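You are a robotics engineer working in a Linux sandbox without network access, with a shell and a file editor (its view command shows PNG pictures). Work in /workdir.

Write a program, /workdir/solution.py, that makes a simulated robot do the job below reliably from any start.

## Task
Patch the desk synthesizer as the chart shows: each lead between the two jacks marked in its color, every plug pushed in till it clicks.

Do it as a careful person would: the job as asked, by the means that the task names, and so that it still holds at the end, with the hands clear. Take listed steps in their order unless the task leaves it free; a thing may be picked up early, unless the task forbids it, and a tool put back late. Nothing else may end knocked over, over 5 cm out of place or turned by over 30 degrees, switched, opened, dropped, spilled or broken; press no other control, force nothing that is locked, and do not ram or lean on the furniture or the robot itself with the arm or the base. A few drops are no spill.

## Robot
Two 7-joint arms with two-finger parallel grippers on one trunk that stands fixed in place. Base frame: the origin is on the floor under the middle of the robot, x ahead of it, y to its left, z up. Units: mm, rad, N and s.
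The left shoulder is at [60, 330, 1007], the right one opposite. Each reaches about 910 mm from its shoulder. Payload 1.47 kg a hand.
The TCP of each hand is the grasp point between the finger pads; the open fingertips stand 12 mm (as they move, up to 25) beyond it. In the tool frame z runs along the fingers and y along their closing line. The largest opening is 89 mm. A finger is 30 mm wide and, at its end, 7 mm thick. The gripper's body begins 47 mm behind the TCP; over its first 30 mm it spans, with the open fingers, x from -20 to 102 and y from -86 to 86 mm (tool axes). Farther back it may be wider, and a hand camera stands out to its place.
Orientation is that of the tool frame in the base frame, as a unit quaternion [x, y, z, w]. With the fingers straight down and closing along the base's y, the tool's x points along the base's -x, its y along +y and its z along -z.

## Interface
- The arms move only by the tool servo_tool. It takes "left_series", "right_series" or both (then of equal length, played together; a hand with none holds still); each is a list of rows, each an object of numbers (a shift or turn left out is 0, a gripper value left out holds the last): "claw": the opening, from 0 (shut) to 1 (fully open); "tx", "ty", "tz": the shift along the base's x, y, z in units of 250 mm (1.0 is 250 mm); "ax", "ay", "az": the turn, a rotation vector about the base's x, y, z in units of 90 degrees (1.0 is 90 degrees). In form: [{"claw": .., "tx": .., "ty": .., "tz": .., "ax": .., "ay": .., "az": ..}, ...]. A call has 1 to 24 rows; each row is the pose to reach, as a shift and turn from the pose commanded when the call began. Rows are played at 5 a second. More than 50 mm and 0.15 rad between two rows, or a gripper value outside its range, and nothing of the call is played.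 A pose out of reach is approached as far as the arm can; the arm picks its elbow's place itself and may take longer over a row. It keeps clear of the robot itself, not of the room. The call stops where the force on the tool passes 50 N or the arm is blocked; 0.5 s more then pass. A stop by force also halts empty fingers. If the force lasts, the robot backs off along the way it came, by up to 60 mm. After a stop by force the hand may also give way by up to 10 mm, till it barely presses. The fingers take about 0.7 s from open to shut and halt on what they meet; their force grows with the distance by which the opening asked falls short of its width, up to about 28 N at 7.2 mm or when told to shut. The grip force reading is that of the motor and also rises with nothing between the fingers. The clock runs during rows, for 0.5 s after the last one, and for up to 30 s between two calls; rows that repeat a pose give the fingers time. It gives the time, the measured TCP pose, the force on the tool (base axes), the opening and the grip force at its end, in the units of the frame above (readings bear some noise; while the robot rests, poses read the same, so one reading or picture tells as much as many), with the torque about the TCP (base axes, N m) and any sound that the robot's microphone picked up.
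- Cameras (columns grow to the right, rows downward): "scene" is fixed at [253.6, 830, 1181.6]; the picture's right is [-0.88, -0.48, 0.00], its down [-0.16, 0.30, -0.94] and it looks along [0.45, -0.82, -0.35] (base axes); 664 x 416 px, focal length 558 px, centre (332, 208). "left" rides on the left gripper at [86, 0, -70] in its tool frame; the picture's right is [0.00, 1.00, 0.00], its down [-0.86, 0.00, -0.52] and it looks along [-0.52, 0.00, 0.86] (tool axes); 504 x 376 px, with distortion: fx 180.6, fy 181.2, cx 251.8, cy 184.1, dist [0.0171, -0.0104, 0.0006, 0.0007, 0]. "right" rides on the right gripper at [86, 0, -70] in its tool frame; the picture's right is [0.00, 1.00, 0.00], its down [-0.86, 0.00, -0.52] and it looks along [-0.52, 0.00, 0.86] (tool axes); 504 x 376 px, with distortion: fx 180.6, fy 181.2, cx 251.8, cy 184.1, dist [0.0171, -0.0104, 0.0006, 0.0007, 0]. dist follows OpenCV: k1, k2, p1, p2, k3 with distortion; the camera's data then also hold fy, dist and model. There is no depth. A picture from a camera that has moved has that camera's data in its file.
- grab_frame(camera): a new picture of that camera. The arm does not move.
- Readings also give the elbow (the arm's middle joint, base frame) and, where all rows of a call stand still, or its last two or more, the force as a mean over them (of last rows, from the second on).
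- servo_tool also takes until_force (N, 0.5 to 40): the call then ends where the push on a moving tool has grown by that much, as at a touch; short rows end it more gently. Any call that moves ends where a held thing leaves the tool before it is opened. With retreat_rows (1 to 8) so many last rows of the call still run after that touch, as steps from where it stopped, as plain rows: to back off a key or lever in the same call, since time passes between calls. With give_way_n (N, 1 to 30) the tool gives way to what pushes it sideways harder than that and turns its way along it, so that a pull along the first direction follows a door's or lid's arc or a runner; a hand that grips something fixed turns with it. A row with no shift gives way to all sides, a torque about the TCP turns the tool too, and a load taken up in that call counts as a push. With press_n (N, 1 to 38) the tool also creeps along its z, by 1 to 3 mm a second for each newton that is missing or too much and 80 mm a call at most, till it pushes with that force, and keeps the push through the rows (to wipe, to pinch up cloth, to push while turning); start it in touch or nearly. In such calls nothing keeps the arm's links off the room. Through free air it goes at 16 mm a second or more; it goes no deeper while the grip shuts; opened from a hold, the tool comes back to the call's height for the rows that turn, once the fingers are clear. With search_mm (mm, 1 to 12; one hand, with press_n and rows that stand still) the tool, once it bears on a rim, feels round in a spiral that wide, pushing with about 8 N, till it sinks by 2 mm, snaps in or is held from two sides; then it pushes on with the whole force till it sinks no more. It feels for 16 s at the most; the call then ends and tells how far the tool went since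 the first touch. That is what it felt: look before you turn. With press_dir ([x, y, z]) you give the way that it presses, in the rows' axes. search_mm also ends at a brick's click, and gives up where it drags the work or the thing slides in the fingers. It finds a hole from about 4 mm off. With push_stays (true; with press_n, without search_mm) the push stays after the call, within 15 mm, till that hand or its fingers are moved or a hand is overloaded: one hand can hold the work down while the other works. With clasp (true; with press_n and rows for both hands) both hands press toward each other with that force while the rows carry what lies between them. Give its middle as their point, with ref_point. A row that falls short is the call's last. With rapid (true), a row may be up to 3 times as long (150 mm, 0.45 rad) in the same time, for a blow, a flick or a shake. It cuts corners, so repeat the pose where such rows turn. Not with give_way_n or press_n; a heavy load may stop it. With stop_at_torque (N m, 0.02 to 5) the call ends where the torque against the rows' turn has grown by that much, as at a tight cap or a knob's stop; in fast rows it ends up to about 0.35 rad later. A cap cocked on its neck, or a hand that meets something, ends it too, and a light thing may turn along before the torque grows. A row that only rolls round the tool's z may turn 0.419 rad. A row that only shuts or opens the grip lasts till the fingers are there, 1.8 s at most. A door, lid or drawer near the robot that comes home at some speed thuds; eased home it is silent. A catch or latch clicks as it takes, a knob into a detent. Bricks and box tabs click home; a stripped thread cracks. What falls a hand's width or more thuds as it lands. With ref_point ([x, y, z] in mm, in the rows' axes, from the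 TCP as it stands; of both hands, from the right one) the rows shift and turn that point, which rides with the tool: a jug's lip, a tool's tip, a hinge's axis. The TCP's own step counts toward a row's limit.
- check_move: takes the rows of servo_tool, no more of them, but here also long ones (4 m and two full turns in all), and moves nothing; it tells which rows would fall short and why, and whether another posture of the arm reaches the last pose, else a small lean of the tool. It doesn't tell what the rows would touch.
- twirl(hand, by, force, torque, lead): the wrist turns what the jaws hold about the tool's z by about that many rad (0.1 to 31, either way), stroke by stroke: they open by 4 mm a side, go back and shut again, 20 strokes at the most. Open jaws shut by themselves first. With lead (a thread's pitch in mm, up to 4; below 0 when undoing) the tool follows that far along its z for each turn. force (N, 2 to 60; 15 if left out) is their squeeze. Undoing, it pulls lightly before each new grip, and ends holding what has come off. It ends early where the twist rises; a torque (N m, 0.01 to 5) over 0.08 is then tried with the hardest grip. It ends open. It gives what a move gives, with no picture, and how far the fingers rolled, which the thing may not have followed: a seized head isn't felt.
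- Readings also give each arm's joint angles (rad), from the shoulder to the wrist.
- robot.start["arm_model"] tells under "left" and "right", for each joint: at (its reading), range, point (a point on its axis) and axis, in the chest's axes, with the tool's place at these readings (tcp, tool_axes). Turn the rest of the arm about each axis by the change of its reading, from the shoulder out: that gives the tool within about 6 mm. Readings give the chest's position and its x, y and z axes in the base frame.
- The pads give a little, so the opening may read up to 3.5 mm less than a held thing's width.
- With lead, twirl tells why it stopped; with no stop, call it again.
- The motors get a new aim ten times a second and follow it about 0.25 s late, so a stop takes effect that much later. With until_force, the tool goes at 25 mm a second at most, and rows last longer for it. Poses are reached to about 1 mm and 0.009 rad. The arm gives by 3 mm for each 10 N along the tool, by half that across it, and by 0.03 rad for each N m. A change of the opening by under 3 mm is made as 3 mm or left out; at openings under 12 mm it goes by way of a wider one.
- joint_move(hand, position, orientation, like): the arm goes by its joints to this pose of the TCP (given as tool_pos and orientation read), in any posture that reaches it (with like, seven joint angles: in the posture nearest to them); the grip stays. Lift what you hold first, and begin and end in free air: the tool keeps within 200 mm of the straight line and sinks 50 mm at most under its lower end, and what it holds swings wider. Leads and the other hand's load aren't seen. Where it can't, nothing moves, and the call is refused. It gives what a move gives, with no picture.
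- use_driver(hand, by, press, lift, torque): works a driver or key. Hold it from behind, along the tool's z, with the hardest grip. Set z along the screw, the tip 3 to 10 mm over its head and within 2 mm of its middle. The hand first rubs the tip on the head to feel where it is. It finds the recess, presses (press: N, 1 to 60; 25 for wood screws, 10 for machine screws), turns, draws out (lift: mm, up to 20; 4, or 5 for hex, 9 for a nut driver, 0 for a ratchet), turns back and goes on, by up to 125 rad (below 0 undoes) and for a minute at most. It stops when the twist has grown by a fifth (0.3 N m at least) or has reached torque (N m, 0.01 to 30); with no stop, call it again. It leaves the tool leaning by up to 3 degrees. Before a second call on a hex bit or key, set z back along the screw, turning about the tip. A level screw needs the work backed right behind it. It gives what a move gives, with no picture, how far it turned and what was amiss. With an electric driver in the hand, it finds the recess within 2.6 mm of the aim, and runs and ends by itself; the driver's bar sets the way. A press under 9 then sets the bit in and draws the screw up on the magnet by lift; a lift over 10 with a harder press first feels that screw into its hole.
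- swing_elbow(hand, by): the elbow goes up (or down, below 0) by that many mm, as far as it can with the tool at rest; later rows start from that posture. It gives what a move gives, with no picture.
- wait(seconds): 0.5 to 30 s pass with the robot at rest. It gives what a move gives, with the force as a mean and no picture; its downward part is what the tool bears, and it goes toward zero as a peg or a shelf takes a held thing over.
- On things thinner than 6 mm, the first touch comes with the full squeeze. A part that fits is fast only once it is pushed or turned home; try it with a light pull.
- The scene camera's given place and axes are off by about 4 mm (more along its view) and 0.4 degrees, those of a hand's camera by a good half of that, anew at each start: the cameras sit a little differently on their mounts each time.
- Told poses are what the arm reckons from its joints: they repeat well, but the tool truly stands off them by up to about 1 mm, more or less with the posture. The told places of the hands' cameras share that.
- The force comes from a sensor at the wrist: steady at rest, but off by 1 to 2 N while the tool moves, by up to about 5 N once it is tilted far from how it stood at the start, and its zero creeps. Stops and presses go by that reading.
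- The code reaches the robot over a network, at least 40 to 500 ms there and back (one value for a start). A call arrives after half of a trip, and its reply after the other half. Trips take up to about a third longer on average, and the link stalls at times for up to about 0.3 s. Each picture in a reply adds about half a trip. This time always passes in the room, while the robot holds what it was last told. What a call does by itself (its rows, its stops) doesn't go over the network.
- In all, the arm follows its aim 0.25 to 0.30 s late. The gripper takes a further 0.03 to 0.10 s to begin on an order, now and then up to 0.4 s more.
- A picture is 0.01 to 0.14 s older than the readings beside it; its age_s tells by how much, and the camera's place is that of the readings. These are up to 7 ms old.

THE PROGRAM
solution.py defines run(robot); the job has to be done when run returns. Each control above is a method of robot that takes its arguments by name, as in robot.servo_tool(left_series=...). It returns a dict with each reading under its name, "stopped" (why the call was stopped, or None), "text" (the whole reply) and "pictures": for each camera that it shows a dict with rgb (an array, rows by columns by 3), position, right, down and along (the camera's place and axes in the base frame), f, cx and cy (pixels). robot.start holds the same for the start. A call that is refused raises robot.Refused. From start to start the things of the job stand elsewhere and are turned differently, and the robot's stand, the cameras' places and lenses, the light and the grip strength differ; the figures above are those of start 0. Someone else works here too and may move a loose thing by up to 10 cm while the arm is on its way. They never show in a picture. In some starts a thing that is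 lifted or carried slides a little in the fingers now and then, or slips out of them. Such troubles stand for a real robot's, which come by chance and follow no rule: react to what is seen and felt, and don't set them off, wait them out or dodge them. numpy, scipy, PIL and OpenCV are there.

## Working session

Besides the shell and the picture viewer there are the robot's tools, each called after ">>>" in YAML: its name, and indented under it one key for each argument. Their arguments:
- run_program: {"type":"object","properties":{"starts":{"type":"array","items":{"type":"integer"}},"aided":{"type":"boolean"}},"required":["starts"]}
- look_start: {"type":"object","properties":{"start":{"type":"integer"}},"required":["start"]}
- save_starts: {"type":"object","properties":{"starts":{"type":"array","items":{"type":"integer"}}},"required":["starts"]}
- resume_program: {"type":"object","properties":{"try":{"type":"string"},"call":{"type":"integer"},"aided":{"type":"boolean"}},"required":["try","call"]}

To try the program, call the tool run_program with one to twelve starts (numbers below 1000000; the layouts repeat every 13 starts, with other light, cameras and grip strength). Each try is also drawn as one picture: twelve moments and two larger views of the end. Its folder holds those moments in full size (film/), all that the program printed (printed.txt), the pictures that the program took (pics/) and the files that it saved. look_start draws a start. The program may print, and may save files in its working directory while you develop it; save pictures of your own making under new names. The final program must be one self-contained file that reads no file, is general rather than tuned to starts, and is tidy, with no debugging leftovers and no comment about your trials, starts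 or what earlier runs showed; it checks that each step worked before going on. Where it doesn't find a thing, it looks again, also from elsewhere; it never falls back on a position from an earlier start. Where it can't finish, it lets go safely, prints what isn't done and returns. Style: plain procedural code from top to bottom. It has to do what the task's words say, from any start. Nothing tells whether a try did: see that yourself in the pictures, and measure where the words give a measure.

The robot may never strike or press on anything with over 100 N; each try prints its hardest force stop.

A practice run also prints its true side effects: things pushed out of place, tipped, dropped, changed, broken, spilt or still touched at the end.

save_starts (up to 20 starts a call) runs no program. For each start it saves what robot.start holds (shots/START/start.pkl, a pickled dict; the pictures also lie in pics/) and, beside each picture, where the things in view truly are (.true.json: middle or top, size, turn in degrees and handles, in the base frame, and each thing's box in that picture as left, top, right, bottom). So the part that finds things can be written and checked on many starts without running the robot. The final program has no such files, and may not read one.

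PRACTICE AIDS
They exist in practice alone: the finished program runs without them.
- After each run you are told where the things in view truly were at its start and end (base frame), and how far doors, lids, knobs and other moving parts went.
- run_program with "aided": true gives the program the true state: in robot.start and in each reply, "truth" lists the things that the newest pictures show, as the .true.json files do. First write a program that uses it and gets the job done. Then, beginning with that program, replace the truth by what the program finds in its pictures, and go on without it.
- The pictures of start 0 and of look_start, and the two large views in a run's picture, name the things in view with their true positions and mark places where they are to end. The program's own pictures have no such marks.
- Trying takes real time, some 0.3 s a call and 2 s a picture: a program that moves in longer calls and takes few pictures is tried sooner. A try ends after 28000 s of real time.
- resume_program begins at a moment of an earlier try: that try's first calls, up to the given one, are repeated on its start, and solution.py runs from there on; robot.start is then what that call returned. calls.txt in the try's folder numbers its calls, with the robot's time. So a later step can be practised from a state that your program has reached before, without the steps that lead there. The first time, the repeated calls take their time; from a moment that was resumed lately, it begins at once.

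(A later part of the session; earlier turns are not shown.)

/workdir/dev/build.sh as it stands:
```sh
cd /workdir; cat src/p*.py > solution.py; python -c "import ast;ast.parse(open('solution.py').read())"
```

```bash
cd /workdir && cat src/p0_head.py src/p1*.py
```

```text
"""Patch the desk synthesizer as its chart shows.

The hand cameras find the panel and read the chart. For each lead the nearer hand, the holder,
pinches the cable and lifts it, so that both plugs hang pin down. The other hand takes one plug
after the other from the air and pushes it into its jack till it clicks. The holder keeps the
cable up meanwhile and then leans its arch back, away from the jacks that are still open.
Lengths are in mm, forces in N and angles in rad, in the base frame.
"""
import itertools

import cv2
import numpy as np
from scipy.optimize import least_squares
from scipy.sparse.csgraph import dijkstra
from scipy.spatial.distance import cdist
from scipy.spatial.transform import Rotation
import pickle, time  #DBG

UP = np.array([0.0, 0.0, 1.0])
SIDE = {"left": 1, "right": -1}
OTHER = {"left": "right", "right": "left"}

# The panel, from its middle: to the right, to the back, up. Each module has a back jack and two front jacks.
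MODULES = 68.0 * np.arange(-2, 3)
JACKS = np.array([(u + du, v, 0) for u in MODULES for du, v in ((0, -8.5), (-17, -52.5), (17, -52.5))])
SCREWS = np.array([(u + du, v, -0.6) for u in MODULES for du in (-27, 27) for v in (-78.5, 78.5)])
KNOBS = np.array([(u, 41, 0) for u in MODULES])
MARKS = np.vstack([JACKS, SCREWS])
TABLE_HEIGHT = 740.0
PANEL_RISE = 56.7
CHART_SCALE, CHART_LEAN, CHART_RISE = 1.15, np.radians(30), 152.5

# A plug along its axis, from its middle: the end of its sleeve, both ends of its body and its pin's tip.
SLEEVE_END, BODY_BACK, BODY_FRONT, PIN_TIP = -25.5, -15.5, 10.5, 25.5
BODY_RADIUS = 6.0

# How far the fingers lean forward from straight down: to insert a plug, steeply or as usual, and to look around.
STEEP_TILT, WORK_TILT, LEVEL_TILT = np.radians([69, 72, 80])

# Hue (degrees) of each lead's colour, and how far from it the hue may lie.
HUES = {"red": (357, 13), "orange": (27, 15), "yellow": (56, 18), "green": (118, 35), "blue": (219, 20), "purple": (279, 25)}

state = {}


class Trouble(Exception):
    """A step did not work."""


def LOG(*a):  #DBG
    with open('log.txt', 'a') as f:  #DBG
        print('%6.1f' % state.get('reading', {}).get('time', 0), *[np.round(x, 2).tolist() if isinstance(x, (np.ndarray, float)) else x for x in a], file=f)  #DBG
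#DBG
#DBG
# ---------------------------------------------------------------- geometry

def unit(vector):
    return vector / np.linalg.norm(vector, axis=-1, keepdims=True)


def heading(azimuth):
    return np.array([np.cos(azimuth), np.sin(azimuth), 0.0])


def turn(rotation_vector):
    return Rotation.from_rotvec(rotation_vector).as_matrix()


def tilted(azimuth, tilt):
    """Tool axes with the fingers leaning forward from straight down by tilt, the camera on top."""
    along = heading(azimuth) * np.sin(tilt) - UP * np.cos(tilt)
    top = heading(azimuth) * np.cos(tilt) + UP * np.sin(tilt)
    return np.column_stack([top, np.cross(along, top), along])


def board_axes(azimuth, rise=0.0):
    """Rows: to the right, to the back and out of a board whose back is raised by the angle rise."""
    right = heading(azimuth - np.pi / 2)
    back = heading(azimuth) * np.cos(rise) + UP * np.sin(rise)
    return np.array([right, back, np.cross(right, back)])


def on_panel(panel, points):
    """Base coordinates of points on a panel that stands at (x, y, z, azimuth)."""
    return panel[:3] + np.asarray(points, float) @ board_axes(panel[3])


def on_chart(chart, points):
    """Base coordinates of panel points as drawn on a chart at (x, y, z, azimuth, lean)."""
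    return chart[:3] + CHART_SCALE * points @ board_axes(chart[3], np.pi / 2 - chart[4])


def grid(*ranges):
    return np.stack(np.meshgrid(*ranges, indexing="ij"), -1).reshape(-1, len(ranges)).astype(float)


# ---------------------------------------------------------------- pictures

def remounted(view, error):
    """The view with its camera shifted and turned by a mounting error (six numbers, camera axes)."""
    return dict(view, position=view["position"] + error[:3] @ view["axes"], axes=turn(error[3:]) @ view["axes"])


def project(view, points):
    seen = (points - view["position"]) @ view["axes"].T
    depth = np.maximum(seen[..., 2], 1e-3)
    x, y = seen[..., 0] / depth, seen[..., 1] / depth
    k1, k2, p1, p2, _ = view["dist"]
    r2 = np.minimum(x * x + y * y, 3.6)
    radial = 1 + k1 * r2 + k2 * r2 * r2
    column = view["cx"] + view["f"] * (x * radial + 2 * p1 * x * y + p2 * (r2 + 2 * x * x))
    row = view["cy"] + view["fy"] * (y * radial + 2 * p2 * x * y + p1 * (r2 + 2 * y * y))
    return np.stack([column, row], -1)


def rays(view, pixels):
    lens = np.array([[view["f"], 0, view["cx"]], [0, view["fy"], view["cy"]], [0, 0, 1]])
    flat = cv2.undistortPoints(pixels.reshape(-1, 1, 2).astype(float), lens, np.array(view["dist"], float))[:, 0]
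    return unit(np.column_stack([flat, np.ones(len(flat))]) @ view["axes"])


def sample(image, view, points):
    """The image's values where the points show in the view, and 0 outside it."""
    pixels = np.clip(project(view, points), -9, 9999).astype(np.float32).reshape(-1, 2)
    padded = np.resize(pixels, (len(pixels) // 1024 + 1, 1024, 2))
    values = cv2.remap(image, padded, None, cv2.INTER_LINEAR)
    return values.reshape(-1, *image.shape[2:])[:len(pixels)].reshape(*points.shape[:-1], *image.shape[2:])


def ramp(value, start, end):
    return np.clip((value - start) / (end - start), 0, 1)


def hsv(view):
    """Hue, saturation and value without the camera's colour cast. What is burnt out stays so."""
    gains = 1 / state["casts"][view["hand"]]
    rgb = view["rgb"] * (gains + (1 - gains) * ramp(view["rgb"].astype(np.float32), 235, 255))
    return cv2.split(cv2.cvtColor(np.minimum(rgb / 255, 1).astype(np.float32), cv2.COLOR_RGB2HSV))


def warmth(view):
    return np.log((view["rgb"][..., 0] + np.float32(10)) / (view["rgb"][..., 2] + np.float32(10)))


def sharpened(view):
    """The view with thin lines set off more strongly from their ground, so that far cables keep their colour."""
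    ground = cv2.medianBlur(view["rgb"], 9).astype(np.float32)
    return dict(view, rgb=np.clip(ground + 1.8 * (cv2.GaussianBlur(view["rgb"].astype(np.float32), (0, 0), 0.5) - ground), 0, 255))


def colour_map(view, colour):
    """For each pixel, from 0 to 1, how well it matches a lead's colour."""
    hue, saturation, value = hsv(view)
    middle, width = HUES[colour]
    off = abs((hue - middle + 180) % 360 - 180)
    match = ramp(off, width + 2, width - 2) * ramp(value, 0.08, 0.16)
    if colour == "yellow":
        return match * ramp(hue, 38, 45) * ramp(saturation, 0.18, 0.28)
    if colour != "orange":
        palest = 0.42 if colour == "red" else 0.22
        return match * ramp(saturation, palest, palest + 0.18)
    # Orange shares its hue with wood, but is brighter or more saturated than the wood around it.
    wood = match * (saturation > 0.28) * (saturation < 0.64) + np.float32(1e-6)

    def around(image):
        return (cv2.blur(image * wood, (71, 71)) + 0.05 * np.mean(image * wood)) / (cv2.blur(wood, (71, 71)) + 0.05 * wood.mean())

    red, green, _ = cv2.split(view["rgb"].astype(np.float32) + 5)
    brighter = np.log(np.maximum(red / around(red), green / around(green)))
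    excess = 0.9 * ramp(brighter, 0.1, 0.3) + np.clip(saturation - around(saturation) - 0.07, 0, 1) / 0.15
    glare = (value > 0.98) & (saturation < 0.62) & (abs(hue - 42) < 8)
    return np.maximum(match, glare) * np.clip(excess + np.minimum(brighter, 0), 0, 1) * ramp(saturation, 0.26, 0.36)


def lead_map(view):
    """For each pixel, from 0 to 1, whether something thin in any lead's colour stands out from its ground."""
    logs = np.log(view["rgb"] + np.float32(10)) - np.log(cv2.medianBlur(view["rgb"], 31) + np.float32(10))
    return ramp(np.max([colour_map(view, colour) for colour in HUES], 0), 0.5, 0.9) * ramp(abs(logs).max(2), 0.2, 0.35)
```

```bash
cd /workdir && sed -n 1,330p src/p5_job.py
```

```text
# ---------------------------------------------------------------- finding the things

def look_at_table(hand, outward=350.0, height=950.0):
    take_posture(hand, np.array([620.0, outward * SIDE[hand], height]), tilted(0, np.radians(35)), WRIST_LOWERED)
    set_fingers(hand, 89)
    state["tables"][hand] = look(hand, 'table')
    return state["tables"][hand]


def front_views(hand, panel):
    """Pictures of the panel from before its front edge, where no cable stands in the hand's way."""
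    side = SIDE[hand]
    axes = tilted(panel[3] / 2 - 0.35 * side, np.radians(66))
    views = [look_from(hand, on_panel(panel, [-side * outward, -115, 65]), axes, 89, 'front') for outward in (-60, 30, 120)]
    rest(hand)
    return views


def find_panel(hand, play):
    """The panel's place: roughly from the first viewpoint that shows its design, then closely from its marks."""
    for outward, swing, tilt in ((60, 25, 62), (190, 30, 68), (-60, 35, 68), (300, 40, 72)):
        axes = tilted(np.radians(-swing * SIDE[hand]), np.radians(tilt))
        panel = search_panel(look_from(hand, np.array([540.0, outward * SIDE[hand], 940.0]), axes, 89, 'panel'))
        if panel is not None:
            views = front_views(hand, panel)
            panel = max((fit_panel([view], panel, 18, play) for view in views), key=lambda fit: fit[2])[0]
            panel, _, count = fit_panel(views, panel, 6, play)
            LOG('found panel', count)  #DBG
            if count >= 15:
                return panel
    raise Trouble("the synthesizer is not to be seen")


def survey():
    """Find the panel, learn how the cameras sit and see colours, and give the jacks of each colour on the chart."""
    for hand in SIDE:
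        look_at_table(hand)
        rest(hand)
    for _ in range(3):
        panel, views = find_panel("left", 1.0), []
        for hand, side in SIDE.items():
            for outward, back, up, swing, tilt in ((110, -20, 50, 10, 55), (0, -20, 90, -25, 55), (-50, -80, 55, -35, 75),
                                                   (70, -70, 45, -15, 72), (50, -60, 115, -10, 85)):
                axes = tilted(panel[3] + np.radians(side * swing), np.radians(tilt))
                views.append(look_from(hand, on_panel(panel, [-side * outward, back, up]), axes, 89, 'sv'))
            rest(hand)
        state["panel"], errors, count = fit_panel(views, panel, 8, 1.0)
        LOG('survey', count)  #DBG
        if count < 70:
            continue
        state["casts"] = {hand: colour_cast([view for view in views if view["hand"] == hand], state["panel"]) for hand in SIDE}
        LOG('casts', *state["casts"].values())  #DBG
        for view in views[::-1]:
            reading = read_chart(remounted(view, errors[view["hand"]]), table_height())
            if reading:
                patch, state["chart"] = reading
                state["mounts"] = errors
                return patch
    raise Trouble("the panel and the chart could not be made out")


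def table_height():
    return state["panel"][2] - PANEL_RISE


def gap_to_case(points):
    """How far the points lie from the synthesizer, seen from above."""
    flat = (points - state["panel"][:3]) @ board_axes(state["panel"][3])[:2].T
    return np.linalg.norm(np.maximum(abs(flat) - [189, 87], 0), axis=-1)


def choose_hold(lead, view):
    """The best place to pinch a lead on the table: in reach, free, at the right length from a plug, and not missed before."""
    plugs = lying_plugs(view, lead["colour"])
    spots = grid(np.arange(496, 900, 2), np.arange(-720, 721, 2), [table_height() + 2])
    spots, directions, merits = cable_holds([view], lead["colour"], spots[on_open_table(view, spots)])
    if not len(spots):
        return {"merit": -np.inf}
    tilts = np.full(len(spots), 2.0)
    for tilt in np.radians(np.arange(40, 3, -4)):
        wrists = spots + 70 * UP + (HAND_LENGTH + 25) * (np.cos(tilt) * UP - np.sin(tilt) * directions)
        tilts[np.linalg.norm(wrists - shoulder(view["hand"]), axis=1) < ARM_REACH] = tilt
    lengths, steps = along_cable(spots, np.reshape([plug[0] for plug in plugs], (-1, 3)))
    under_case = np.any((gap_to_case(spots) < 14) & (lengths < 210))
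    aheads = np.where(np.sum(steps * directions, 1) < 0, -1, 1)
    merits = merits - ramp(abs(lengths - lead["hold"]), 0, 40) - 0.8 * (lengths > 210) - 0.15 * (aheads < 0)
    merits = merits - 1.5 * ramp(gap_to_case(spots), 50, 32) - tilts ** 2
    for spot in lead["missed"]:
        merits = merits - 0.7 * (np.linalg.norm(spots - spot, axis=1) < 15)
    best = merits.argmax()
    LOG('hold', view['hand'], lead["colour"], merits[best], lengths[best], gap_to_case(spots[best]), np.degrees(tilts[best]), aheads[best], under_case, spots[best], directions[best])  #DBG
    return {"merit": merits[best] + 3 * (min(plugs[0][2], 0.85) - 0.85 if plugs else -0.25), "spot": spots[best],
            "direction": directions[best], "tilt": tilts[best], "ahead": aheads[best], "under case": under_case,
            "fits": abs(lengths[best] - lead["hold"]) < 28, "seen from": view["position"]}


def find_hold(lead):
    """The hand that can pinch a lead, and where. Each hand looks from several places if need be."""
    for hand in sorted(SIDE, key=lambda hand: -choose_hold(lead, state["tables"][hand])["merit"]):
        for outward, height, least in ((350, 950, 0.1), (470, 950, -0.2), (220, 1030, -0.4), (380, 1000, -1.8)):
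            hold = choose_hold(lead, look_at_table(hand, outward, height))
            if hold["merit"] > least:
                return hand, hold
        rest(hand)
    raise Trouble("the lead is not to be seen on the table")


def watching_pose(place, azimuth, distance):
    """The pose from which a hand's camera sees a place, with the TCP that far from it."""
    return place - distance * heading(azimuth) + (10 + 0.25 * distance) * UP, tilted(azimuth, LEVEL_TILT)


def watch(hand, place, azimuth, distance, tag=''):
    return look_from(hand, *watching_pose(place, azimuth, distance), 70, tag)


def find_hanging(hand, colour, place, span, azimuth):
    """Middle and axis of the lowest plug that hangs within span of a place, once it is still."""
    for attempt in range(4):
        views = [watch(hand, place, azimuth + swing + attempt % 2 * np.sign(azimuth) / 6, 115, 'far_' + colour) for swing in (0.3, -0.3)]
        plug = hanging_plug(views, colour, place, np.add(span, 9 * attempt))
        if plug:
            views = [watch(hand, plug[0], azimuth + swing, 65, 'close_' + colour) for swing in (-0.4, 0.4, 0)]
            plug = hanging_plug(views, colour, plug[0], (24, 24, 15))
            if plug and plug[2] < 0.1 + 0.02 * attempt:
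                return plug[:2]
        call("wait", seconds=2)
    raise Trouble("no hanging plug is to be seen")


# ---------------------------------------------------------------- holding the cable

# Where a pinched cable lies in the tool frame, and how far from a plug's middle it is best pinched.
PINCH = np.array([-5.0, 0.0, 22.0])
HOLD_LENGTH = 133.0


def pinch_point(hand):
    position, axes = pose(hand)
    return position + axes @ PINCH


def pinching_pose(spot, direction, tilt):
    """The pose in which the fingertips stand on both sides of a cable: on the table, or well below a raised cable."""
    axes = tilted(np.arctan2(direction[1], direction[0]), tilt)
    return np.append(spot[:2], max(spot[2] - 14, table_height())) - 5 * direction - axes @ [-15, 0, 25], axes


def holding_pose(lead, point):
    """The pose in which the holder has its cable at a point, with the shorter end toward the other hand."""
    side = SIDE[lead["holder"]]
    for tilt in np.radians(np.arange(30, 76, 3)):
        along = tilted(np.radians(-30 * side), tilt)[:, 2]
        if np.linalg.norm(point - shoulder(lead["holder"]) - (HAND_LENGTH + PINCH[2]) * along) < ARM_REACH - 10:
            break
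    across = lead["ahead"] * unit(np.cross(along, heading(np.radians(-80 * side))))
    axes = np.column_stack([np.cross(across, along), across, along])
    return point - axes @ PINCH, axes


def hanging_point(hand):
    """Where a holder shows its lead to the other hand."""
    return np.array([650.0, 30.0 * SIDE[hand], 1240.0])


def pinch(hand, colour, hold):
    """Find a cable's place and height from close by, and shut the fingertips on it. Tells whether they have it."""
    spot, direction = hold["spot"], hold["direction"]
    position, axes = pinching_pose(spot, direction, hold["tilt"])
    go({hand: (position + 130 * UP, axes)}, width=30)
    views = [look_from(hand, position + 65 * UP + shift * axes[:, 1], axes, None, 'near_' + colour) for shift in (-25, 25, 0)]
    sight = (hold["seen from"] - spot) / (hold["seen from"] - spot)[2]
    nearby = grid(np.arange(-6, 7, 3), np.arange(-9, 10), np.arange(0, 43, 3)) @ [direction, np.cross(UP, direction), sight]
    spots, directions, merits = cable_holds(views, colour, spot + nearby)
    LOG('near0', len(spots), float(merits.max(initial=-9)))  #DBG
    if not np.any(merits > -0.3):
        return False
    best = np.argmax(merits + spots[:, 2] / 100)
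    LOG('near', spots[best] - spot, directions[best], merits[best])  #DBG
    position, axes = pinching_pose(spots[best], directions[best] * np.sign(directions[best] @ direction), hold["tilt"])
    go({hand: (position + 45 * UP, axes)}, width=14)
    go({hand: (position + 8 * UP, axes)}, speed=80)
    for _ in range(2):
        move({hand: (position - 4 * UP, axes)}, until_force=2.5)
        LOG('touch', pose(hand)[0] - position, force(hand))  #DBG
        if pose(hand)[0][2] < position[2] + 1.8:
            set_fingers(hand, 0)
            break
    LOG('picked', opening(hand))  #DBG
    return holds_cable(hand)


def lift_lead(lead):
    """Take a lead off the table by its cable, so that its plugs hang beside the panel."""
    hand, hold = find_hold(lead)
    if not pinch(hand, lead["colour"], hold):
        lead["missed"].append(hold["spot"])
        set_fingers(hand, 16)
        go({hand: (pose(hand)[0] + 130 * UP, pose(hand)[1])})
        raise Trouble("the fingers missed the cable")
    lead.update(holder=hand, ahead=hold["ahead"], missed=[], tries=3 * hold["fits"])
    position, axes = pose(hand)
    go({hand: (position + 45 * UP, axes)}, speed=100)
    if hold["under case"]:
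        # Drawn out sideways, a cable that runs under the case does not drag it along.
        go({hand: (position + 60 * UP + [0, 180 * SIDE[hand], 0], axes)}, speed=80)
    LOG('raised', opening(hand), force(hand))  #DBG
    outward = max(pose(hand)[0][1] * SIDE[hand], state["panel"][1] * SIDE[hand] + 270)
    for height in (1000, 1240):
        go({hand: holding_pose(lead, np.array([620.0, outward * SIDE[hand], height]))}, speed=160)
        if not holds_cable(hand):
            raise Trouble("the cable has slipped out")
    look(hand, 'up_' + lead['colour'])  #DBG
    LOG('lifted', opening(hand), force(hand), state["reading"][hand + "_joint angles"])  #DBG
    if lead["colour"] in state['lay']:  #DBG
        state['lay'].remove(lead["colour"]); lead["tries"] = 0; hold["fits"] = False  #DBG
    if not hold["fits"]:
        raise Trouble("it has to be laid out and taken again")
    rest(OTHER[hand])


def over_panel(right, back, up):
    """A direction given in the panel's axes."""
    return unit(np.array([right, back, up], float) @ board_axes(state["panel"][3]))


def sleeve_top(jack):
    return on_panel(state["panel"], JACKS[jack] + (BODY_FRONT - SLEEVE_END) * UP)


def support_pose(lead, sleeve, way):
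    """The holder's pose that keeps the cable up from a plug's sleeve, as nearly along way as the seated end allows."""
    point = sleeve + lead["legs"][-1] * way
    if len(lead["legs"]) == 2:
        seated = sleeve_top(lead["seated"][0])
        for share in np.linspace(0, 1, 41):
            point = sleeve + lead["legs"][1] * unit((1 - share) * way + share * unit(seated - sleeve))
            if np.linalg.norm(point - seated) < lead["legs"][0]:
                break
    return holding_pose(lead, point)


def lean_back(lead):
    """Bend the arch of a plugged lead toward the panel's back, and let it go where it no longer springs into the fingers."""
    hand = lead["holder"]
    for up in (0.45, 1.1) if holds_cable(hand) else ():
        go({hand: support_pose(lead, sleeve_top(lead["seated"][-1]), over_panel(-0.3 * SIDE[hand], 1, up))}, speed=100)
    release_cable(lead)


def release_cable(lead):
    """Open the holder, draw it off the cable with care, and bring it to its side."""
    hand, lead["holder"] = lead["holder"], None
    set_fingers(hand, 30)
    position, axes = pose(hand)
    look(hand, 'open_' + lead['colour'])  #DBG
    if state.get('dip') and lead["seated"]:  #DBG
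        move({hand: (position + 25 * axes[:, 2] + 10 * UP, axes)}, until_force=5); look(hand, 'dip_' + lead['colour'])  #DBG
    clear = np.append(position[:2] - 100 * axes[:2, 2], max(position[2] + 40, 1020))
    for _ in range(3):
        if not lead["seated"] or not move({hand: (clear, axes)}, until_force=3.5):
            break
        # The arch has caught on a finger. It slides off once its plugs lie straight ahead of the wide open hand.
        LOG('HOOKED', pose(hand)[0], force(hand))  #DBG
        look(hand, 'hook_' + lead['colour']); look(OTHER[hand], 'hook_' + lead['colour'])  #DBG
        foot = np.mean([sleeve_top(jack) for jack in lead["seated"]], 0)
        move({hand: (foot - 110 * axes[:, 2] + 15 * UP, axes)}, speed=60, width=89)
        look(hand, 'unhook_' + lead['colour']); look(OTHER[hand], 'unhook_' + lead['colour'])  #DBG
        clear = foot - 240 * axes[:, 2] + 15 * UP
    go({hand: (np.append(clear[:2], max(clear[2], 1020)), axes)}, speed=150)
    go({hand: (np.array([600.0, 350.0 * SIDE[hand], 1030.0]), tilted(0, np.radians(35)))})


def free_lane(hand, colour):
    """The y of the barest strip of table at a hand's side, as that hand last saw it, but for the lead of this colour."""
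    view = state["tables"][hand]
    lanes = state["panel"][1] + SIDE[hand] * np.arange(290, 501, 10)
    strips = grid(np.arange(540, 800, 3), np.arange(-60, 61, 3), [table_height()]) + np.outer(lanes, [0, 1, 0])[:, None]
    warmths = sample(warmth(view), view, strips)
    taken = sample(lead_map(view), view, strips) + 0.3 * (abs(warmths - np.median(warmths)) > 0.4)
    own = sample(cv2.dilate(colour_map(view, colour), np.ones((3, 3))), view, strips)
    return lanes[np.sum(taken * (1 - own), 1).argmin()]


def put_down(hand, colour):
    """Drag the lead that hangs from a hand out along a free strip of the table, so that it lies without kinks, and let it go."""
    y = free_lane(hand, colour)
    position, axes = pose(hand)
    along = tilted(np.arctan2(y - shoulder(hand)[1], 700), np.radians(50))[:, 2]
    LOG('put down', y)  #DBG
    go({hand: (np.append(position[:2], 1200), axes)}, speed=130)
    axes = Rotation.align_vectors([along], [axes[:, 2]])[0].as_matrix() @ axes
    for x, height in ((640, 460), (790, 310), (700, 215), (615, 135), (540, 60)):
        go({hand: (np.array([x, y, table_height() + height]), axes)}, speed=130)
    look(hand, 'laid')  #DBG
    set_fingers(hand, 30)
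    go({hand: (pose(hand)[0] - 50 * along + 30 * UP, axes)}, speed=100)


# ---------------------------------------------------------------- inserting a plug

# Where a plug's middle is held for inserting it: ahead of the TCP and below it.
GRIP_AHEAD, GRIP_BELOW = 10.0, 15.0
PIN_LENGTH = PIN_TIP - BODY_FRONT
# How far a hand points inward to catch a plug.
CATCH_SWING = 0.7


def catching_pose(middle, axis, azimuth, steep):
    """The pose in which the fingers take a hanging plug, level enough for the camera to pass its cable, the wrist off the table."""
    lean = np.cross(-UP, axis)
    leaning = turn(lean * np.arcsin(np.linalg.norm(lean)) / max(np.linalg.norm(lean), 1e-9))
    pitch = np.arcsin(axis @ heading(azimuth))
    wrist_clear = np.arccos(max(table_height() + 135 - middle[2], -HAND_LENGTH) / HAND_LENGTH)
    tilt, below = (STEEP_TILT, GRIP_BELOW + 2) if steep else (WORK_TILT + np.clip(-pitch, 0, 0.1), GRIP_BELOW)
    axes = leaning @ tilted(azimuth, min(tilt, wrist_clear - pitch))
    return middle + leaning @ (below * UP - GRIP_AHEAD * heading(azimuth)), axes


def find_end(lead, point, offset, span):
    """Hold a lead at a point and find the plug that hangs at an offset from it. Gives its middle, its axis and its end's length."""
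    holder, hand = lead["holder"], OTHER[lead["holder"]]
    azimuth = -CATCH_SWING * SIDE[hand]
    go({holder: holding_pose(lead, point), hand: watching_pose(point + offset, azimuth + 0.3, 115)}, speed=140)
    if not holds_cable(holder):
        raise Trouble("the cable has slipped out")
    middle, axis = find_hanging(hand, lead["colour"], point + offset, span, azimuth)
    return middle, axis, np.linalg.norm(middle + SLEEVE_END * axis - pinch_point(holder)) - 5
```

```bash
cd /workdir && sed -n 330,660p src/p5_job.py
```

```text
def find_long_end(lead):
    """The first plug, as find_end gives it. Its end must be long enough for the second plug to hang free once it is seated."""
    holder, point = lead["holder"], hanging_point(lead["holder"])
    go({holder: holding_pose(lead, point)}, speed=160)
    middle, axis, length = find_end(lead, point, -223 * UP, (80, 80, 60))
    tries, lead["tries"], lead["bent"] = lead["tries"], 0, length < 165
    LOG('long', length)  #DBG
    if 110 < length < 165:
        # Set bends make an end hang short. It can be drawn out to what the other end leaves of the cable.
        lead["hold"] = max(lead["hold"] - 18, HOLD_LENGTH - 30)
        length = max(length, 270 - find_end(lead, point - 90 * UP, [6, -35 * SIDE[holder], -95], (54, 42, 30))[2])
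        middle, axis, _ = find_end(lead, point - 90 * UP, middle - point, (30, 30, 24))
    if not 165 < length < 234:
        raise Trouble("it has to be laid out and taken again")
    lead["tries"] = tries
    return middle, axis, length


def find_short_end(lead):
    """The second plug, as find_end gives it, hanging over the panel's front edge."""
    first, length, side = lead["seated"][0], lead["legs"][0], SIDE[lead["holder"]]
    offset = np.array([15 * side, -85 - JACKS[first, 1]])
    point = sleeve_top(first) + length * over_panel(*offset, np.sqrt(length ** 2 - offset @ offset))
    return find_end(lead, point, [6, -35 * side, -108], (54, 42, 63))


def catch(lead, jack):
    """Take the held lead's next plug from the air, ready for a jack, and note how long its end of the cable is."""
    hand = OTHER[lead["holder"]]
    holder = lead["holder"]  #DBG
    azimuth = -CATCH_SWING * SIDE[hand]
    middle, axis, length = find_short_end(lead) if lead["seated"] else find_long_end(lead)
    lead["legs"][len(lead["seated"]):] = [length]
    LOG('legs', np.array(lead['legs']))  #DBG
    # At a back jack that is reached from the side, the box under the hand stands over the case and has to clear it.
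    steep = jack % 3 == 0 and abs(work_azimuth(hand, jack) - state["panel"][3]) > 0.5
    position, axes = catching_pose(middle, axis, azimuth, steep)
    go({hand: (position - 45 * heading(azimuth), axes)}, width=30)
    go({hand: (position, axes)}, speed=100)
    set_fingers(hand, 0)
    position, axes = pose(hand)
    LOG('caught', opening(hand), (middle - position) @ axes, axis @ axes, 'from pinch', middle - pinch_point(holder), axis)  #DBG
    if not holds_plug(hand):
        raise Trouble("the fingers missed the plug")
    state["held"][hand] = (middle - position) @ axes * [1, 0, 1], unit(axis @ axes * [1, 0, 1])


def plug_pose(hand, tip, azimuth):
    """The pose in which a hand holds its plug upright with the pin's tip at a place."""
    middle, axis = state["held"][hand]
    axes = tilted(azimuth, np.arctan2(-axis[0], axis[2]))
    return tip + PIN_TIP * UP - axes @ middle, axes


def work_azimuth(hand, jack):
    """The way in which a hand points at a jack: as nearly from the front as the arm reaches with its wrist bent."""
    way = on_panel(state["panel"], JACKS[jack] + 26 * UP) - shoulder(hand)
    for inward in np.radians(np.arange(15, 46, 2)):
        azimuth = state["panel"][3] / 2 - SIDE[hand] * inward
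        along = tilted(azimuth, WORK_TILT)[:, 2]
        reach = np.hypot(way @ along - HAND_LENGTH, np.linalg.norm(np.cross(way, along)) + WRIST_OFFSET)
        if reach < ARM_REACH or SIDE[hand] * (azimuth - np.arctan2(way[1], way[0])) < 0.2:
            break
    return azimuth


def carry(lead, tip, azimuth, follow=0.0):
    """Bring the held plug's tip to a place. The holder comes along and stands ready for the plug to sink by follow."""
    holder, hand = lead["holder"], OTHER[lead["holder"]]
    way = over_panel(0.1 * SIDE[hand], 0.12, 1)
    if lead["seated"]:
        # However short this end is, the holder stays far enough aside and back to leave room for the other hand's camera.
        way = over_panel(30 * SIDE[hand], 20, np.sqrt(max(lead["legs"][1], 45) ** 2 - 30 ** 2 - 20 ** 2))
    targets = {hand: plug_pose(hand, tip, azimuth), holder: support_pose(lead, tip + (PIN_TIP - SLEEVE_END - follow) * UP, way)}
    f0 = {h: force(h) for h in SIDE}  #DBG
    # A cable that has caught among the other leads would drag the synthesizer along, and a bent one may not draw out.
    if (lead["seated"] or lead["bent"]) and "force" in str(move(targets, speed=140, until_force=8)):
        raise Trouble("the lead has caught on something")
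    if lead["seated"] or lead["bent"]: LOG('carried', force(hand) - f0[hand], force(holder) - f0[holder])  #DBG
    go(targets, speed=140)
    if not holds_plug(hand):
        raise Trouble("the plug has slipped out")
    if not lead["seated"] and not holds_cable(holder):
        raise Trouble("the cable has slipped out")


def aim(lead, jack, azimuth):
    """Bring the held plug just over a jack. Gives the jack's place as the same hand's camera sees it between the fingers."""
    hand, panel = OTHER[lead["holder"]], state["panel"]
    hole = on_panel(panel, JACKS[jack])
    carry(lead, on_panel(panel, [JACKS[jack, 0], -90, max(pose(hand)[0][2] - hole[2] - 140, 65)]), azimuth)
    carry(lead, hole + 50 * UP, azimuth)
    holes = find_holes(look(hand, 'above_' + lead['colour']), panel, 0.45)
    gaps = np.linalg.norm(holes - hole, axis=1)
    LOG('hole', holes[gaps.argmin()] - hole if len(holes) else None, len(holes))  #DBG
    if np.any(gaps < 3.5):
        hole = holes[gaps.argmin()]
    elif jack not in lead["hidden"]:
        lead["hidden"].append(jack)
        raise Trouble("the jack does not show at its place")
    carry(lead, hole + 12 * UP, azimuth, 12 + PIN_LENGTH)
    look(hand, 'hover_' + lead['colour'])  #DBG
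    return hole


def push(hand, free, limit, lowest):
    """Push straight down, giving way to side forces, till a click, a force limit or a lowest height of the TCP."""
    axes = pose(hand)[1]
    for _ in range(16):
        load = force(hand) - free
        if state["clicked"] or load[2] > limit or pose(hand)[0][2] < lowest:
            break
        shift, spin = np.array([0.2 * load[0], 0.2 * load[1], -3.5]), step_to(hand, pose(hand)[0], axes)[1]
        call("servo_tool", **{hand + "_series": [row(shift / 2, spin / 2), row(shift, spin)]})
        LOG('push', pose(hand)[0] - state['seat'], force(hand) - free)  #DBG


def ease(hand, free):
    """Give way till the hand barely presses."""
    for _ in range(5):
        load = force(hand) - free
        if np.linalg.norm(load) < 4:
            break
        call("servo_tool", **{hand + "_series": [row(load * [0.2, 0.2, 0.5])]})


def enter(hand, hole, azimuth):
    """Lower the pin into its hole, feeling for it if it lands on the rim. Gives whether it is in, and the force on the free hand."""
    for _ in range(2):
        move({hand: plug_pose(hand, hole + 3 * UP, azimuth)})
    call("wait", seconds=0.5)
    free, rim = force(hand), plug_pose(hand, hole, azimuth)[0][2]
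    move({hand: plug_pose(hand, hole - 8 * UP, azimuth)}, speed=20, until_force=6)
    LOG('down', pose(hand)[0] - state['seat'], force(hand) - free)  #DBG
    touch = pose(hand)[0][2]

    def inside():
        return state["clicked"] or pose(hand)[0][2] < max(rim - 7.5, min(rim - 3, touch - 2.3))

    if touch < rim - 2:
        push(hand, free, 8, rim - 8)
    if not inside():
        ease(hand, free)
        call("servo_tool", **{hand + "_series": [{}] * 10}, press_n=9, search_mm=5, press_dir=[0, 0, -1])
        LOG('search', pose(hand)[0] - state['seat'], force(hand) - free)  #DBG
    return inside(), free


def press_home(hand, free, seat, axes):
    """Push an entered plug on till it clicks. seat is the TCP's height with the plug home."""
    if state['force_shoulder'] and state['lead']['seated'][-1] != 12: seat -= 0.001; push(hand, free, 5, seat + 6)  #DBG
    else: push(hand, free, 25, seat - 4)  #DBG
    #FINAL push(hand, free, 25, seat - 4)
    ease(hand, free)
    for _ in range(3):
        if not state["clicked"]:
            # Shut on the sleeve, the fingers bear on the body's shoulder and cannot slide along the plug.
            set_fingers(hand, 20)
            move({hand: (np.append(pose(hand)[0][:2], seat + 32), axes)}, speed=80)
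            set_fingers(hand, 0)
            LOG('shoulder', opening(hand))  #DBG
            push(hand, free, 40, seat + 10)
            ease(hand, free)


def insert(lead, jack):
    """Push the held plug into a jack till it clicks, and draw the hand back."""
    hand = OTHER[lead["holder"]]
    azimuth = work_azimuth(hand, jack)
    hole = aim(lead, jack, azimuth)
    rim, axes = plug_pose(hand, hole, azimuth)
    LOG('insert', hand, jack, np.degrees(azimuth - state["panel"][3]), state["reading"][hand + "_joint angles"])  #DBG
    state["clicked"], longer = False, 0.0
    state['seat'] = rim - PIN_LENGTH * UP  #DBG
    # The fingers centre the plug between them, so only its place along them is in doubt.
    for ahead in (0, -6, 6):
        entered, free = enter(hand, hole + ahead * heading(azimuth) + longer * UP, azimuth)
        if entered:
            break
        # The height at which the pin bears on the panel tells whether it stands farther out of the fingers than was thought.
        longer = np.clip(pose(hand)[0][2] - rim[2], 0, 5)
        move({hand: (pose(hand)[0] + 10 * UP, axes)})
    else:
        carry(lead, hole + 50 * UP, azimuth)
        raise Trouble("the pin did not find its hole")
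    lead["seated"].append(jack)
    press_home(hand, free, rim[2] + longer - PIN_LENGTH, axes)
    if state["clicked"]:
        lead["clicked"].append(jack)
    set_fingers(hand, 20)
    position = pose(hand)[0]
    go({hand: (position - 45 * heading(azimuth) + 8 * UP, axes)}, speed=100)
    # Turned inward on its way back, the hand keeps its wrist clear of the trunk.
    inward = turn(UP * SIDE[hand] * min(-0.6 - SIDE[hand] * azimuth, 0))
    go({hand: (position - (120 + JACKS[jack, 1]) * heading(azimuth) + 70 * UP, inward @ axes)})


# ---------------------------------------------------------------- the job

def back_out(lead):
    """Free the working hand. Hold the lead up for another try, or lay it back on the table if this hold is no good."""
    holder, hand = lead["holder"], OTHER[lead["holder"]]
    lead["tries"] -= 1
    if not holds_cable(holder):
        release_cable(lead)
        if holds_plug(hand) and not lead["seated"]:
            put_down(hand, lead["colour"])
    set_fingers(hand, 30)
    position, axes = pose(hand)
    go({hand: (position - 70 * unit(axes[:, 2] * [1, 1, 0]) + 30 * UP, axes)}, speed=120)
    rest(hand)
    if not lead["holder"]:
        return
    if len(lead["seated"]) == 1:
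        point = sleeve_top(lead["seated"][0]) + (lead["legs"][0] - 15) * over_panel(-0.3 * SIDE[holder], 0.15, 1)
        go({holder: holding_pose(lead, point)}, speed=100)
    elif not lead["seated"] and lead["tries"] > 0:
        go({holder: holding_pose(lead, hanging_point(holder))}, speed=130)
    elif not lead["seated"]:
        put_down(holder, lead["colour"])
        release_cable(lead)


def patch_lead(colour, jacks):
    """Put both plugs of a lead into their jacks, the one on the holder's side first. Gives the jacks in which a plug clicked."""
    lead = {"colour": colour, "holder": None, "hold": HOLD_LENGTH, "seated": [], "clicked": [], "legs": [], "missed": [], "hidden": []}
    state['lead'] = lead  #DBG
    for _ in range(12):
        try:
            if lead["holder"]:
                hand = OTHER[lead["holder"]]
                back_out(lead)
                state["panel"] = find_panel(hand, 0.2)
            if lead["seated"] and not lead["holder"]:
                break
            if not lead["holder"]:
                lift_lead(lead)
            for jack in jacks[::SIDE[lead["holder"]]]:
                if jack not in lead["seated"]:
                    catch(lead, jack)
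                    insert(lead, jack)
            hand = OTHER[lead["holder"]]
            lean_back(lead)
            look(hand, 'end_' + colour)  #DBG
            rest(hand)
            break
        except Trouble as trouble:
            print(f"{colour} lead: {trouble}")
            LOG('TROUBLE', colour, str(trouble), opening('left'), opening('right'))  #DBG
            look('left', 'trouble'); look('right', 'trouble')  #DBG
            state['nt'] = state.get('nt', 0) + 1  #DBG
            if state['nt'] > 9: raise  #DBG
    if lead["holder"]:
        lead["tries"] = 0
        back_out(lead)
    if lead["holder"]:
        lean_back(lead)
    return lead["clicked"]


def next_colour(patch):
    """The lead to do next. A module's back jack has to be filled before its front jacks, which hide it from the hand."""
    def rank(colour):
        backs = {jack // 3 for other in patch if other != colour for jack in patch[other] if jack % 3 == 0}
        blocking = any(jack // 3 in backs for jack in patch[colour])
        return blocking, all(jack % 3 for jack in patch[colour]), np.ptp(JACKS[patch[colour], 0])

    return min(patch, key=rank)


def plugs_seen(patch):
    """The jacks in which, seen from both sides, a plug of the chart's colour stands."""
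    for hand in SIDE:
        rest(hand)
    views = [view for hand in SIDE for view in front_views(hand, state["panel"])]
    panel = fit_panel(views, state["panel"], 12, 0.2)[0]
    seen = set()
    for colour, jacks in patch.items():
        maps = [colour_map(view, colour) for view in views]
        for jack in jacks:
            body = on_panel(panel, JACKS[jack] + np.outer([6, 11, 16, 21], UP))
            if sum(sample(image, view, body).mean() > 0.5 for image, view in zip(maps, views)) >= 2:
                seen.add(jack)
    return seen


def shove():  #DBG
    for hand in SIDE: look_at_table(hand); rest(hand)  #DBG
    P = find_panel("left", 1.0)  #DBG
    far = np.linalg.norm(on_panel(P, JACKS[12] + 26 * UP) - shoulder('left'))  #DBG
    rng = np.random.default_rng(int(state["robot"].start["pictures"]["left"]["rgb"].sum()))  #DBG
    u, amount = 120, rng.uniform(15, 32)  #DBG
    axes = tilted(P[3], np.radians(55)); at = lambda v, z: on_panel(P, [u, v, z]) - 25 * axes[:, 2]  #DBG
    h = 'right' if at(0, 0)[1] < 0 else 'left'  #DBG
    go({h: (at(-130, 60), axes)}, width=0); go({h: (at(-105, -25), axes)}); move({h: (at(-87 + amount, -25), axes)}, speed=25)  #DBG
    move({h: (at(-110, -20), axes)}); go({h: (at(-130, 80), axes)}); rest(h)  #DBG
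    LOG('SHOVED', far, u, amount)  #DBG
#DBG
#DBG
def run(robot):
    state.update(robot=robot, reading=robot.start, mounts={hand: np.zeros(6) for hand in SIDE}, tables={}, held={}, clicked=False)
    state["robot"] = Spy(robot)  #DBG
    state.update(dip=False, lay=[], force_shoulder=bool(robot.start.get('truth')))  #DBG
    patch, done = {}, set()
    try:
        if robot.start.get("truth"): shove()  #DBG
        patch = survey()
        LOG('FAR', np.linalg.norm(on_panel(state["panel"], JACKS[12] + 26 * UP) - shoulder('left')), np.linalg.norm(on_panel(state["panel"], JACKS[1] + 26 * UP) - shoulder('right')))  #DBG
        waiting = dict(patch)
        while waiting:
            colour = next_colour(waiting)
            done.update(patch_lead(colour, waiting.pop(colour)))
        done &= plugs_seen(patch)
    except Trouble as trouble:
        LOG('TROUBLE fatal', str(trouble))  #DBG
        print(f"Stopped: {trouble}.")
        call("servo_tool", left_series=[{"claw": 0.5}], right_series=[{"claw": 0.5}])
    missing = [f"{colour} lead ({len(done & set(jacks))} of 2 plugs in)" for colour, jacks in patch.items() if not done >= set(jacks)]
    if missing or not patch:
        print("Not done:", ", ".join(missing) or "all leads")
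    else:
        print("All leads are patched as the chart shows.")
```

```bash
cd /workdir && sh dev/build.sh && nproc && uptime
```

```text
2
 09:53:40 up 1 day,  7:47,  0 users,  load average: 0.00, 0.00, 0.00
```

>>> run_program:
  starts: [203,229,268]

```text
start 203: the program ran to its end; ended at 1085 s after 762 calls; force stops 0; side effects: none; picture: runs/054_start203/film.png
truly, at the start (base frame, mm): red patch lead middle [768.0, 152.0, 743.0]; red plug middle [827.0, 146.0, 746.0], turned -56.0 degrees; red plug middle [849.0, 112.0, 746.0], turned -56.0 degrees; blue patch lead middle [737.0, -472.0, 744.0]; blue plug middle [840.0, -512.0, 746.0], turned -123.0 degrees; blue plug middle [804.0, -553.0, 746.0], turned -125.0 degrees; green patch lead middle [630.0, 118.0, 743.0]; green plug middle [721.0, 174.0, 746.0], turned -69.0 degrees; green plug middle [735.0, 137.0, 746.0], turned -69.0 degrees; yellow patch lead middle [644.0, -336.0, 743.0]; yellow plug middle [746.0, -369.0, 746.0], turned -97.0 degrees; orange patch lead middle [756.0, 347.0, 743.0]; orange plug middle [855.0, 306.0, 746.0], turned -124.0 degrees; orange plug middle [833.0, 272.0, 746.0], turned -124.0 degrees; purple patch lead middle [706.0, -440.0, 743.0]; purple plug middle [811.0, -421.0, 746.0], turned -91.0 degrees
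truly, at the end (base frame, mm): red patch lead middle [671.0, -60.0, 871.0]; red plug middle [654.0, -168.0, 808.0], turned -123.0 degrees; red plug middle [642.0, 57.0, 808.0], turned 101.0 degrees; blue patch lead middle [704.0, -10.0, 879.0]; blue plug middle [632.0, -10.0, 808.0], turned 103.0 degrees; blue plug middle [683.0, 34.0, 808.0], turned 106.0 degrees; green patch lead middle [669.0, -78.0, 861.0]; green plug middle [627.0, -44.0, 808.0], turned -113.0 degrees; green plug middle [664.0, -100.0, 808.0], turned -79.0 degrees; yellow patch lead middle [657.0, -217.0, 900.0]; yellow plug middle [645.0, -235.0, 808.0], turned 113.0 degrees; yellow plug middle [609.0, -178.0, 809.0], turned 110.0 degrees; orange patch lead middle [641.0, -152.0, 900.0]; orange plug middle [604.0, -212.0, 808.0], turned 64.0 degrees; orange plug middle [623.0, -77.0, 808.0], turned 60.0 degrees; purple patch lead middle [668.0, -145.0, 868.0]
green lead: it has to be laid out and taken again
red lead: the cable has slipped out
All leads are patched as the chart shows.

start 229: the program ran to its end; ended at 1455 s after 839 calls; force stops 0; side effects: none; picture: runs/054_start229/film.png
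truly, at the start (base frame, mm): red patch lead middle [768.0, 152.0, 743.0]; red plug middle [827.0, 146.0, 746.0], turned -56.0 degrees; red plug middle [849.0, 112.0, 746.0], turned -56.0 degrees; blue patch lead middle [737.0, -472.0, 744.0]; blue plug middle [840.0, -512.0, 746.0], turned -123.0 degrees; blue plug middle [804.0, -553.0, 746.0], turned -125.0 degrees; green patch lead middle [630.0, 118.0, 743.0]; green plug middle [721.0, 174.0, 746.0], turned -69.0 degrees; green plug middle [735.0, 137.0, 746.0], turned -69.0 degrees; yellow patch lead middle [644.0, -336.0, 743.0]; yellow plug middle [751.0, -330.0, 746.0], turned -97.0 degrees; yellow plug middle [746.0, -369.0, 746.0], turned -97.0 degrees; orange patch lead middle [756.0, 347.0, 743.0]; orange plug middle [855.0, 306.0, 746.0], turned -124.0 degrees; orange plug middle [833.0, 272.0, 746.0], turned -124.0 degrees; purple patch lead middle [706.0, -440.0, 743.0]
truly, at the end (base frame, mm): red patch lead middle [665.0, -49.0, 879.0]; red plug middle [642.0, 57.0, 809.0], turned -132.0 degrees; red plug middle [654.0, -168.0, 808.0], turned -119.0 degrees; blue patch lead middle [708.0, -10.0, 869.0]; blue plug middle [632.0, -10.0, 808.0], turned 102.0 degrees; blue plug middle [683.0, 34.0, 808.0], turned 107.0 degrees; green patch lead middle [685.0, -66.0, 876.0]; green plug middle [627.0, -44.0, 808.0], turned -111.0 degrees; green plug middle [664.0, -100.0, 808.0], turned -88.0 degrees; yellow patch lead middle [666.0, -208.0, 894.0]; yellow plug middle [645.0, -235.0, 808.0], turned 114.0 degrees; yellow plug middle [608.0, -178.0, 808.0], turned 117.0 degrees; orange patch lead middle [643.0, -149.0, 898.0]; orange plug middle [623.0, -77.0, 808.0], turned -123.0 degrees; orange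 plug middle [604.0, -212.0, 809.0], turned -133.0 degrees; purple patch lead middle [649.0, -153.0, 893.0]
truly, parts that move: filter knob turns from 0 (shut) to 270 (open) degrees: 0 at the start, 0 to 0 on the way, 0 at the end; envelope knob turns from 0 (shut) to 270 (open) degrees: 0 at the start, 0 to 0 on the way, 0 at the end; wobble knob turns from 0 (shut) to 270 (open) degrees: 0 at the start, 0 to 0 on the way, 0 at the end; amplifier knob turns from 0 (shut) to 270 (open) degrees: 0 at the start, 0 to 0 on the way, 0 at the end; oscillator knob turns from 0 (shut) to 270 (open) degrees: 0 at the start, 0 to 0 on the way, 0 at the end
green lead: the fingers missed the cable
green lead: it has to be laid out and taken again
red lead: it has to be laid out and taken again
All leads are patched as the chart shows.

start 268: the program ran to its end; ended at 1512 s after 840 calls; force stops 0; side effects: none; picture: runs/054_start268/film.png
truly, at the start (base frame, mm): red patch lead middle [768.0, 152.0, 743.0]; red plug middle [827.0, 146.0, 746.0], turned -56.0 degrees; red plug middle [849.0, 112.0, 746.0], turned -56.0 degrees; blue patch lead middle [737.0, -472.0, 744.0]; blue plug middle [840.0, -512.0, 746.0], turned -123.0 degrees; blue plug middle [804.0, -553.0, 746.0], turned -125.0 degrees; green patch lead middle [630.0, 118.0, 743.0]; green plug middle [721.0, 174.0, 746.0], turned -69.0 degrees; green plug middle [735.0, 137.0, 746.0], turned -69.0 degrees; yellow patch lead middle [644.0, -336.0, 743.0]; yellow plug middle [746.0, -369.0, 746.0], turned -97.0 degrees; orange patch lead middle [756.0, 347.0, 743.0]; orange plug middle [855.0, 306.0, 746.0], turned -124.0 degrees; orange plug middle [833.0, 272.0, 746.0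], turned -124.0 degrees; purple patch lead middle [706.0, -440.0, 743.0]; purple plug middle [811.0, -421.0, 746.0], turned -91.0 degrees
truly, at the end (base frame, mm): red patch lead middle [664.0, -48.0, 879.0]; red plug middle [642.0, 57.0, 808.0], turned -134.0 degrees; red plug middle [654.0, -168.0, 808.0], turned -121.0 degrees; blue patch lead middle [706.0, -8.0, 876.0]; blue plug middle [632.0, -10.0, 808.0], turned 103.0 degrees; blue plug middle [683.0, 34.0, 808.0], turned 110.0 degrees; green patch lead middle [685.0, -67.0, 878.0]; green plug middle [627.0, -44.0, 808.0], turned -115.0 degrees; green plug middle [664.0, -100.0, 809.0], turned -90.0 degrees; yellow patch lead middle [668.0, -207.0, 894.0]; yellow plug middle [645.0, -235.0, 808.0], turned 112.0 degrees; yellow plug middle [608.0, -178.0, 808.0], turned 111.0 degrees; orange patch lead middle [644.0, -150.0, 897.0]; orange plug middle [623.0, -77.0, 808.0], turned -120.0 degrees; orange plug middle [604.0, -212.0, 808.0], turned -122.0 degrees; purple patch lead middle [652.0, -152.0, 892.0]
green lead: the fingers missed the cable
green lead: it has to be laid out and taken again
red lead: it has to be laid out and taken again
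All leads are patched as the chart shows.
```

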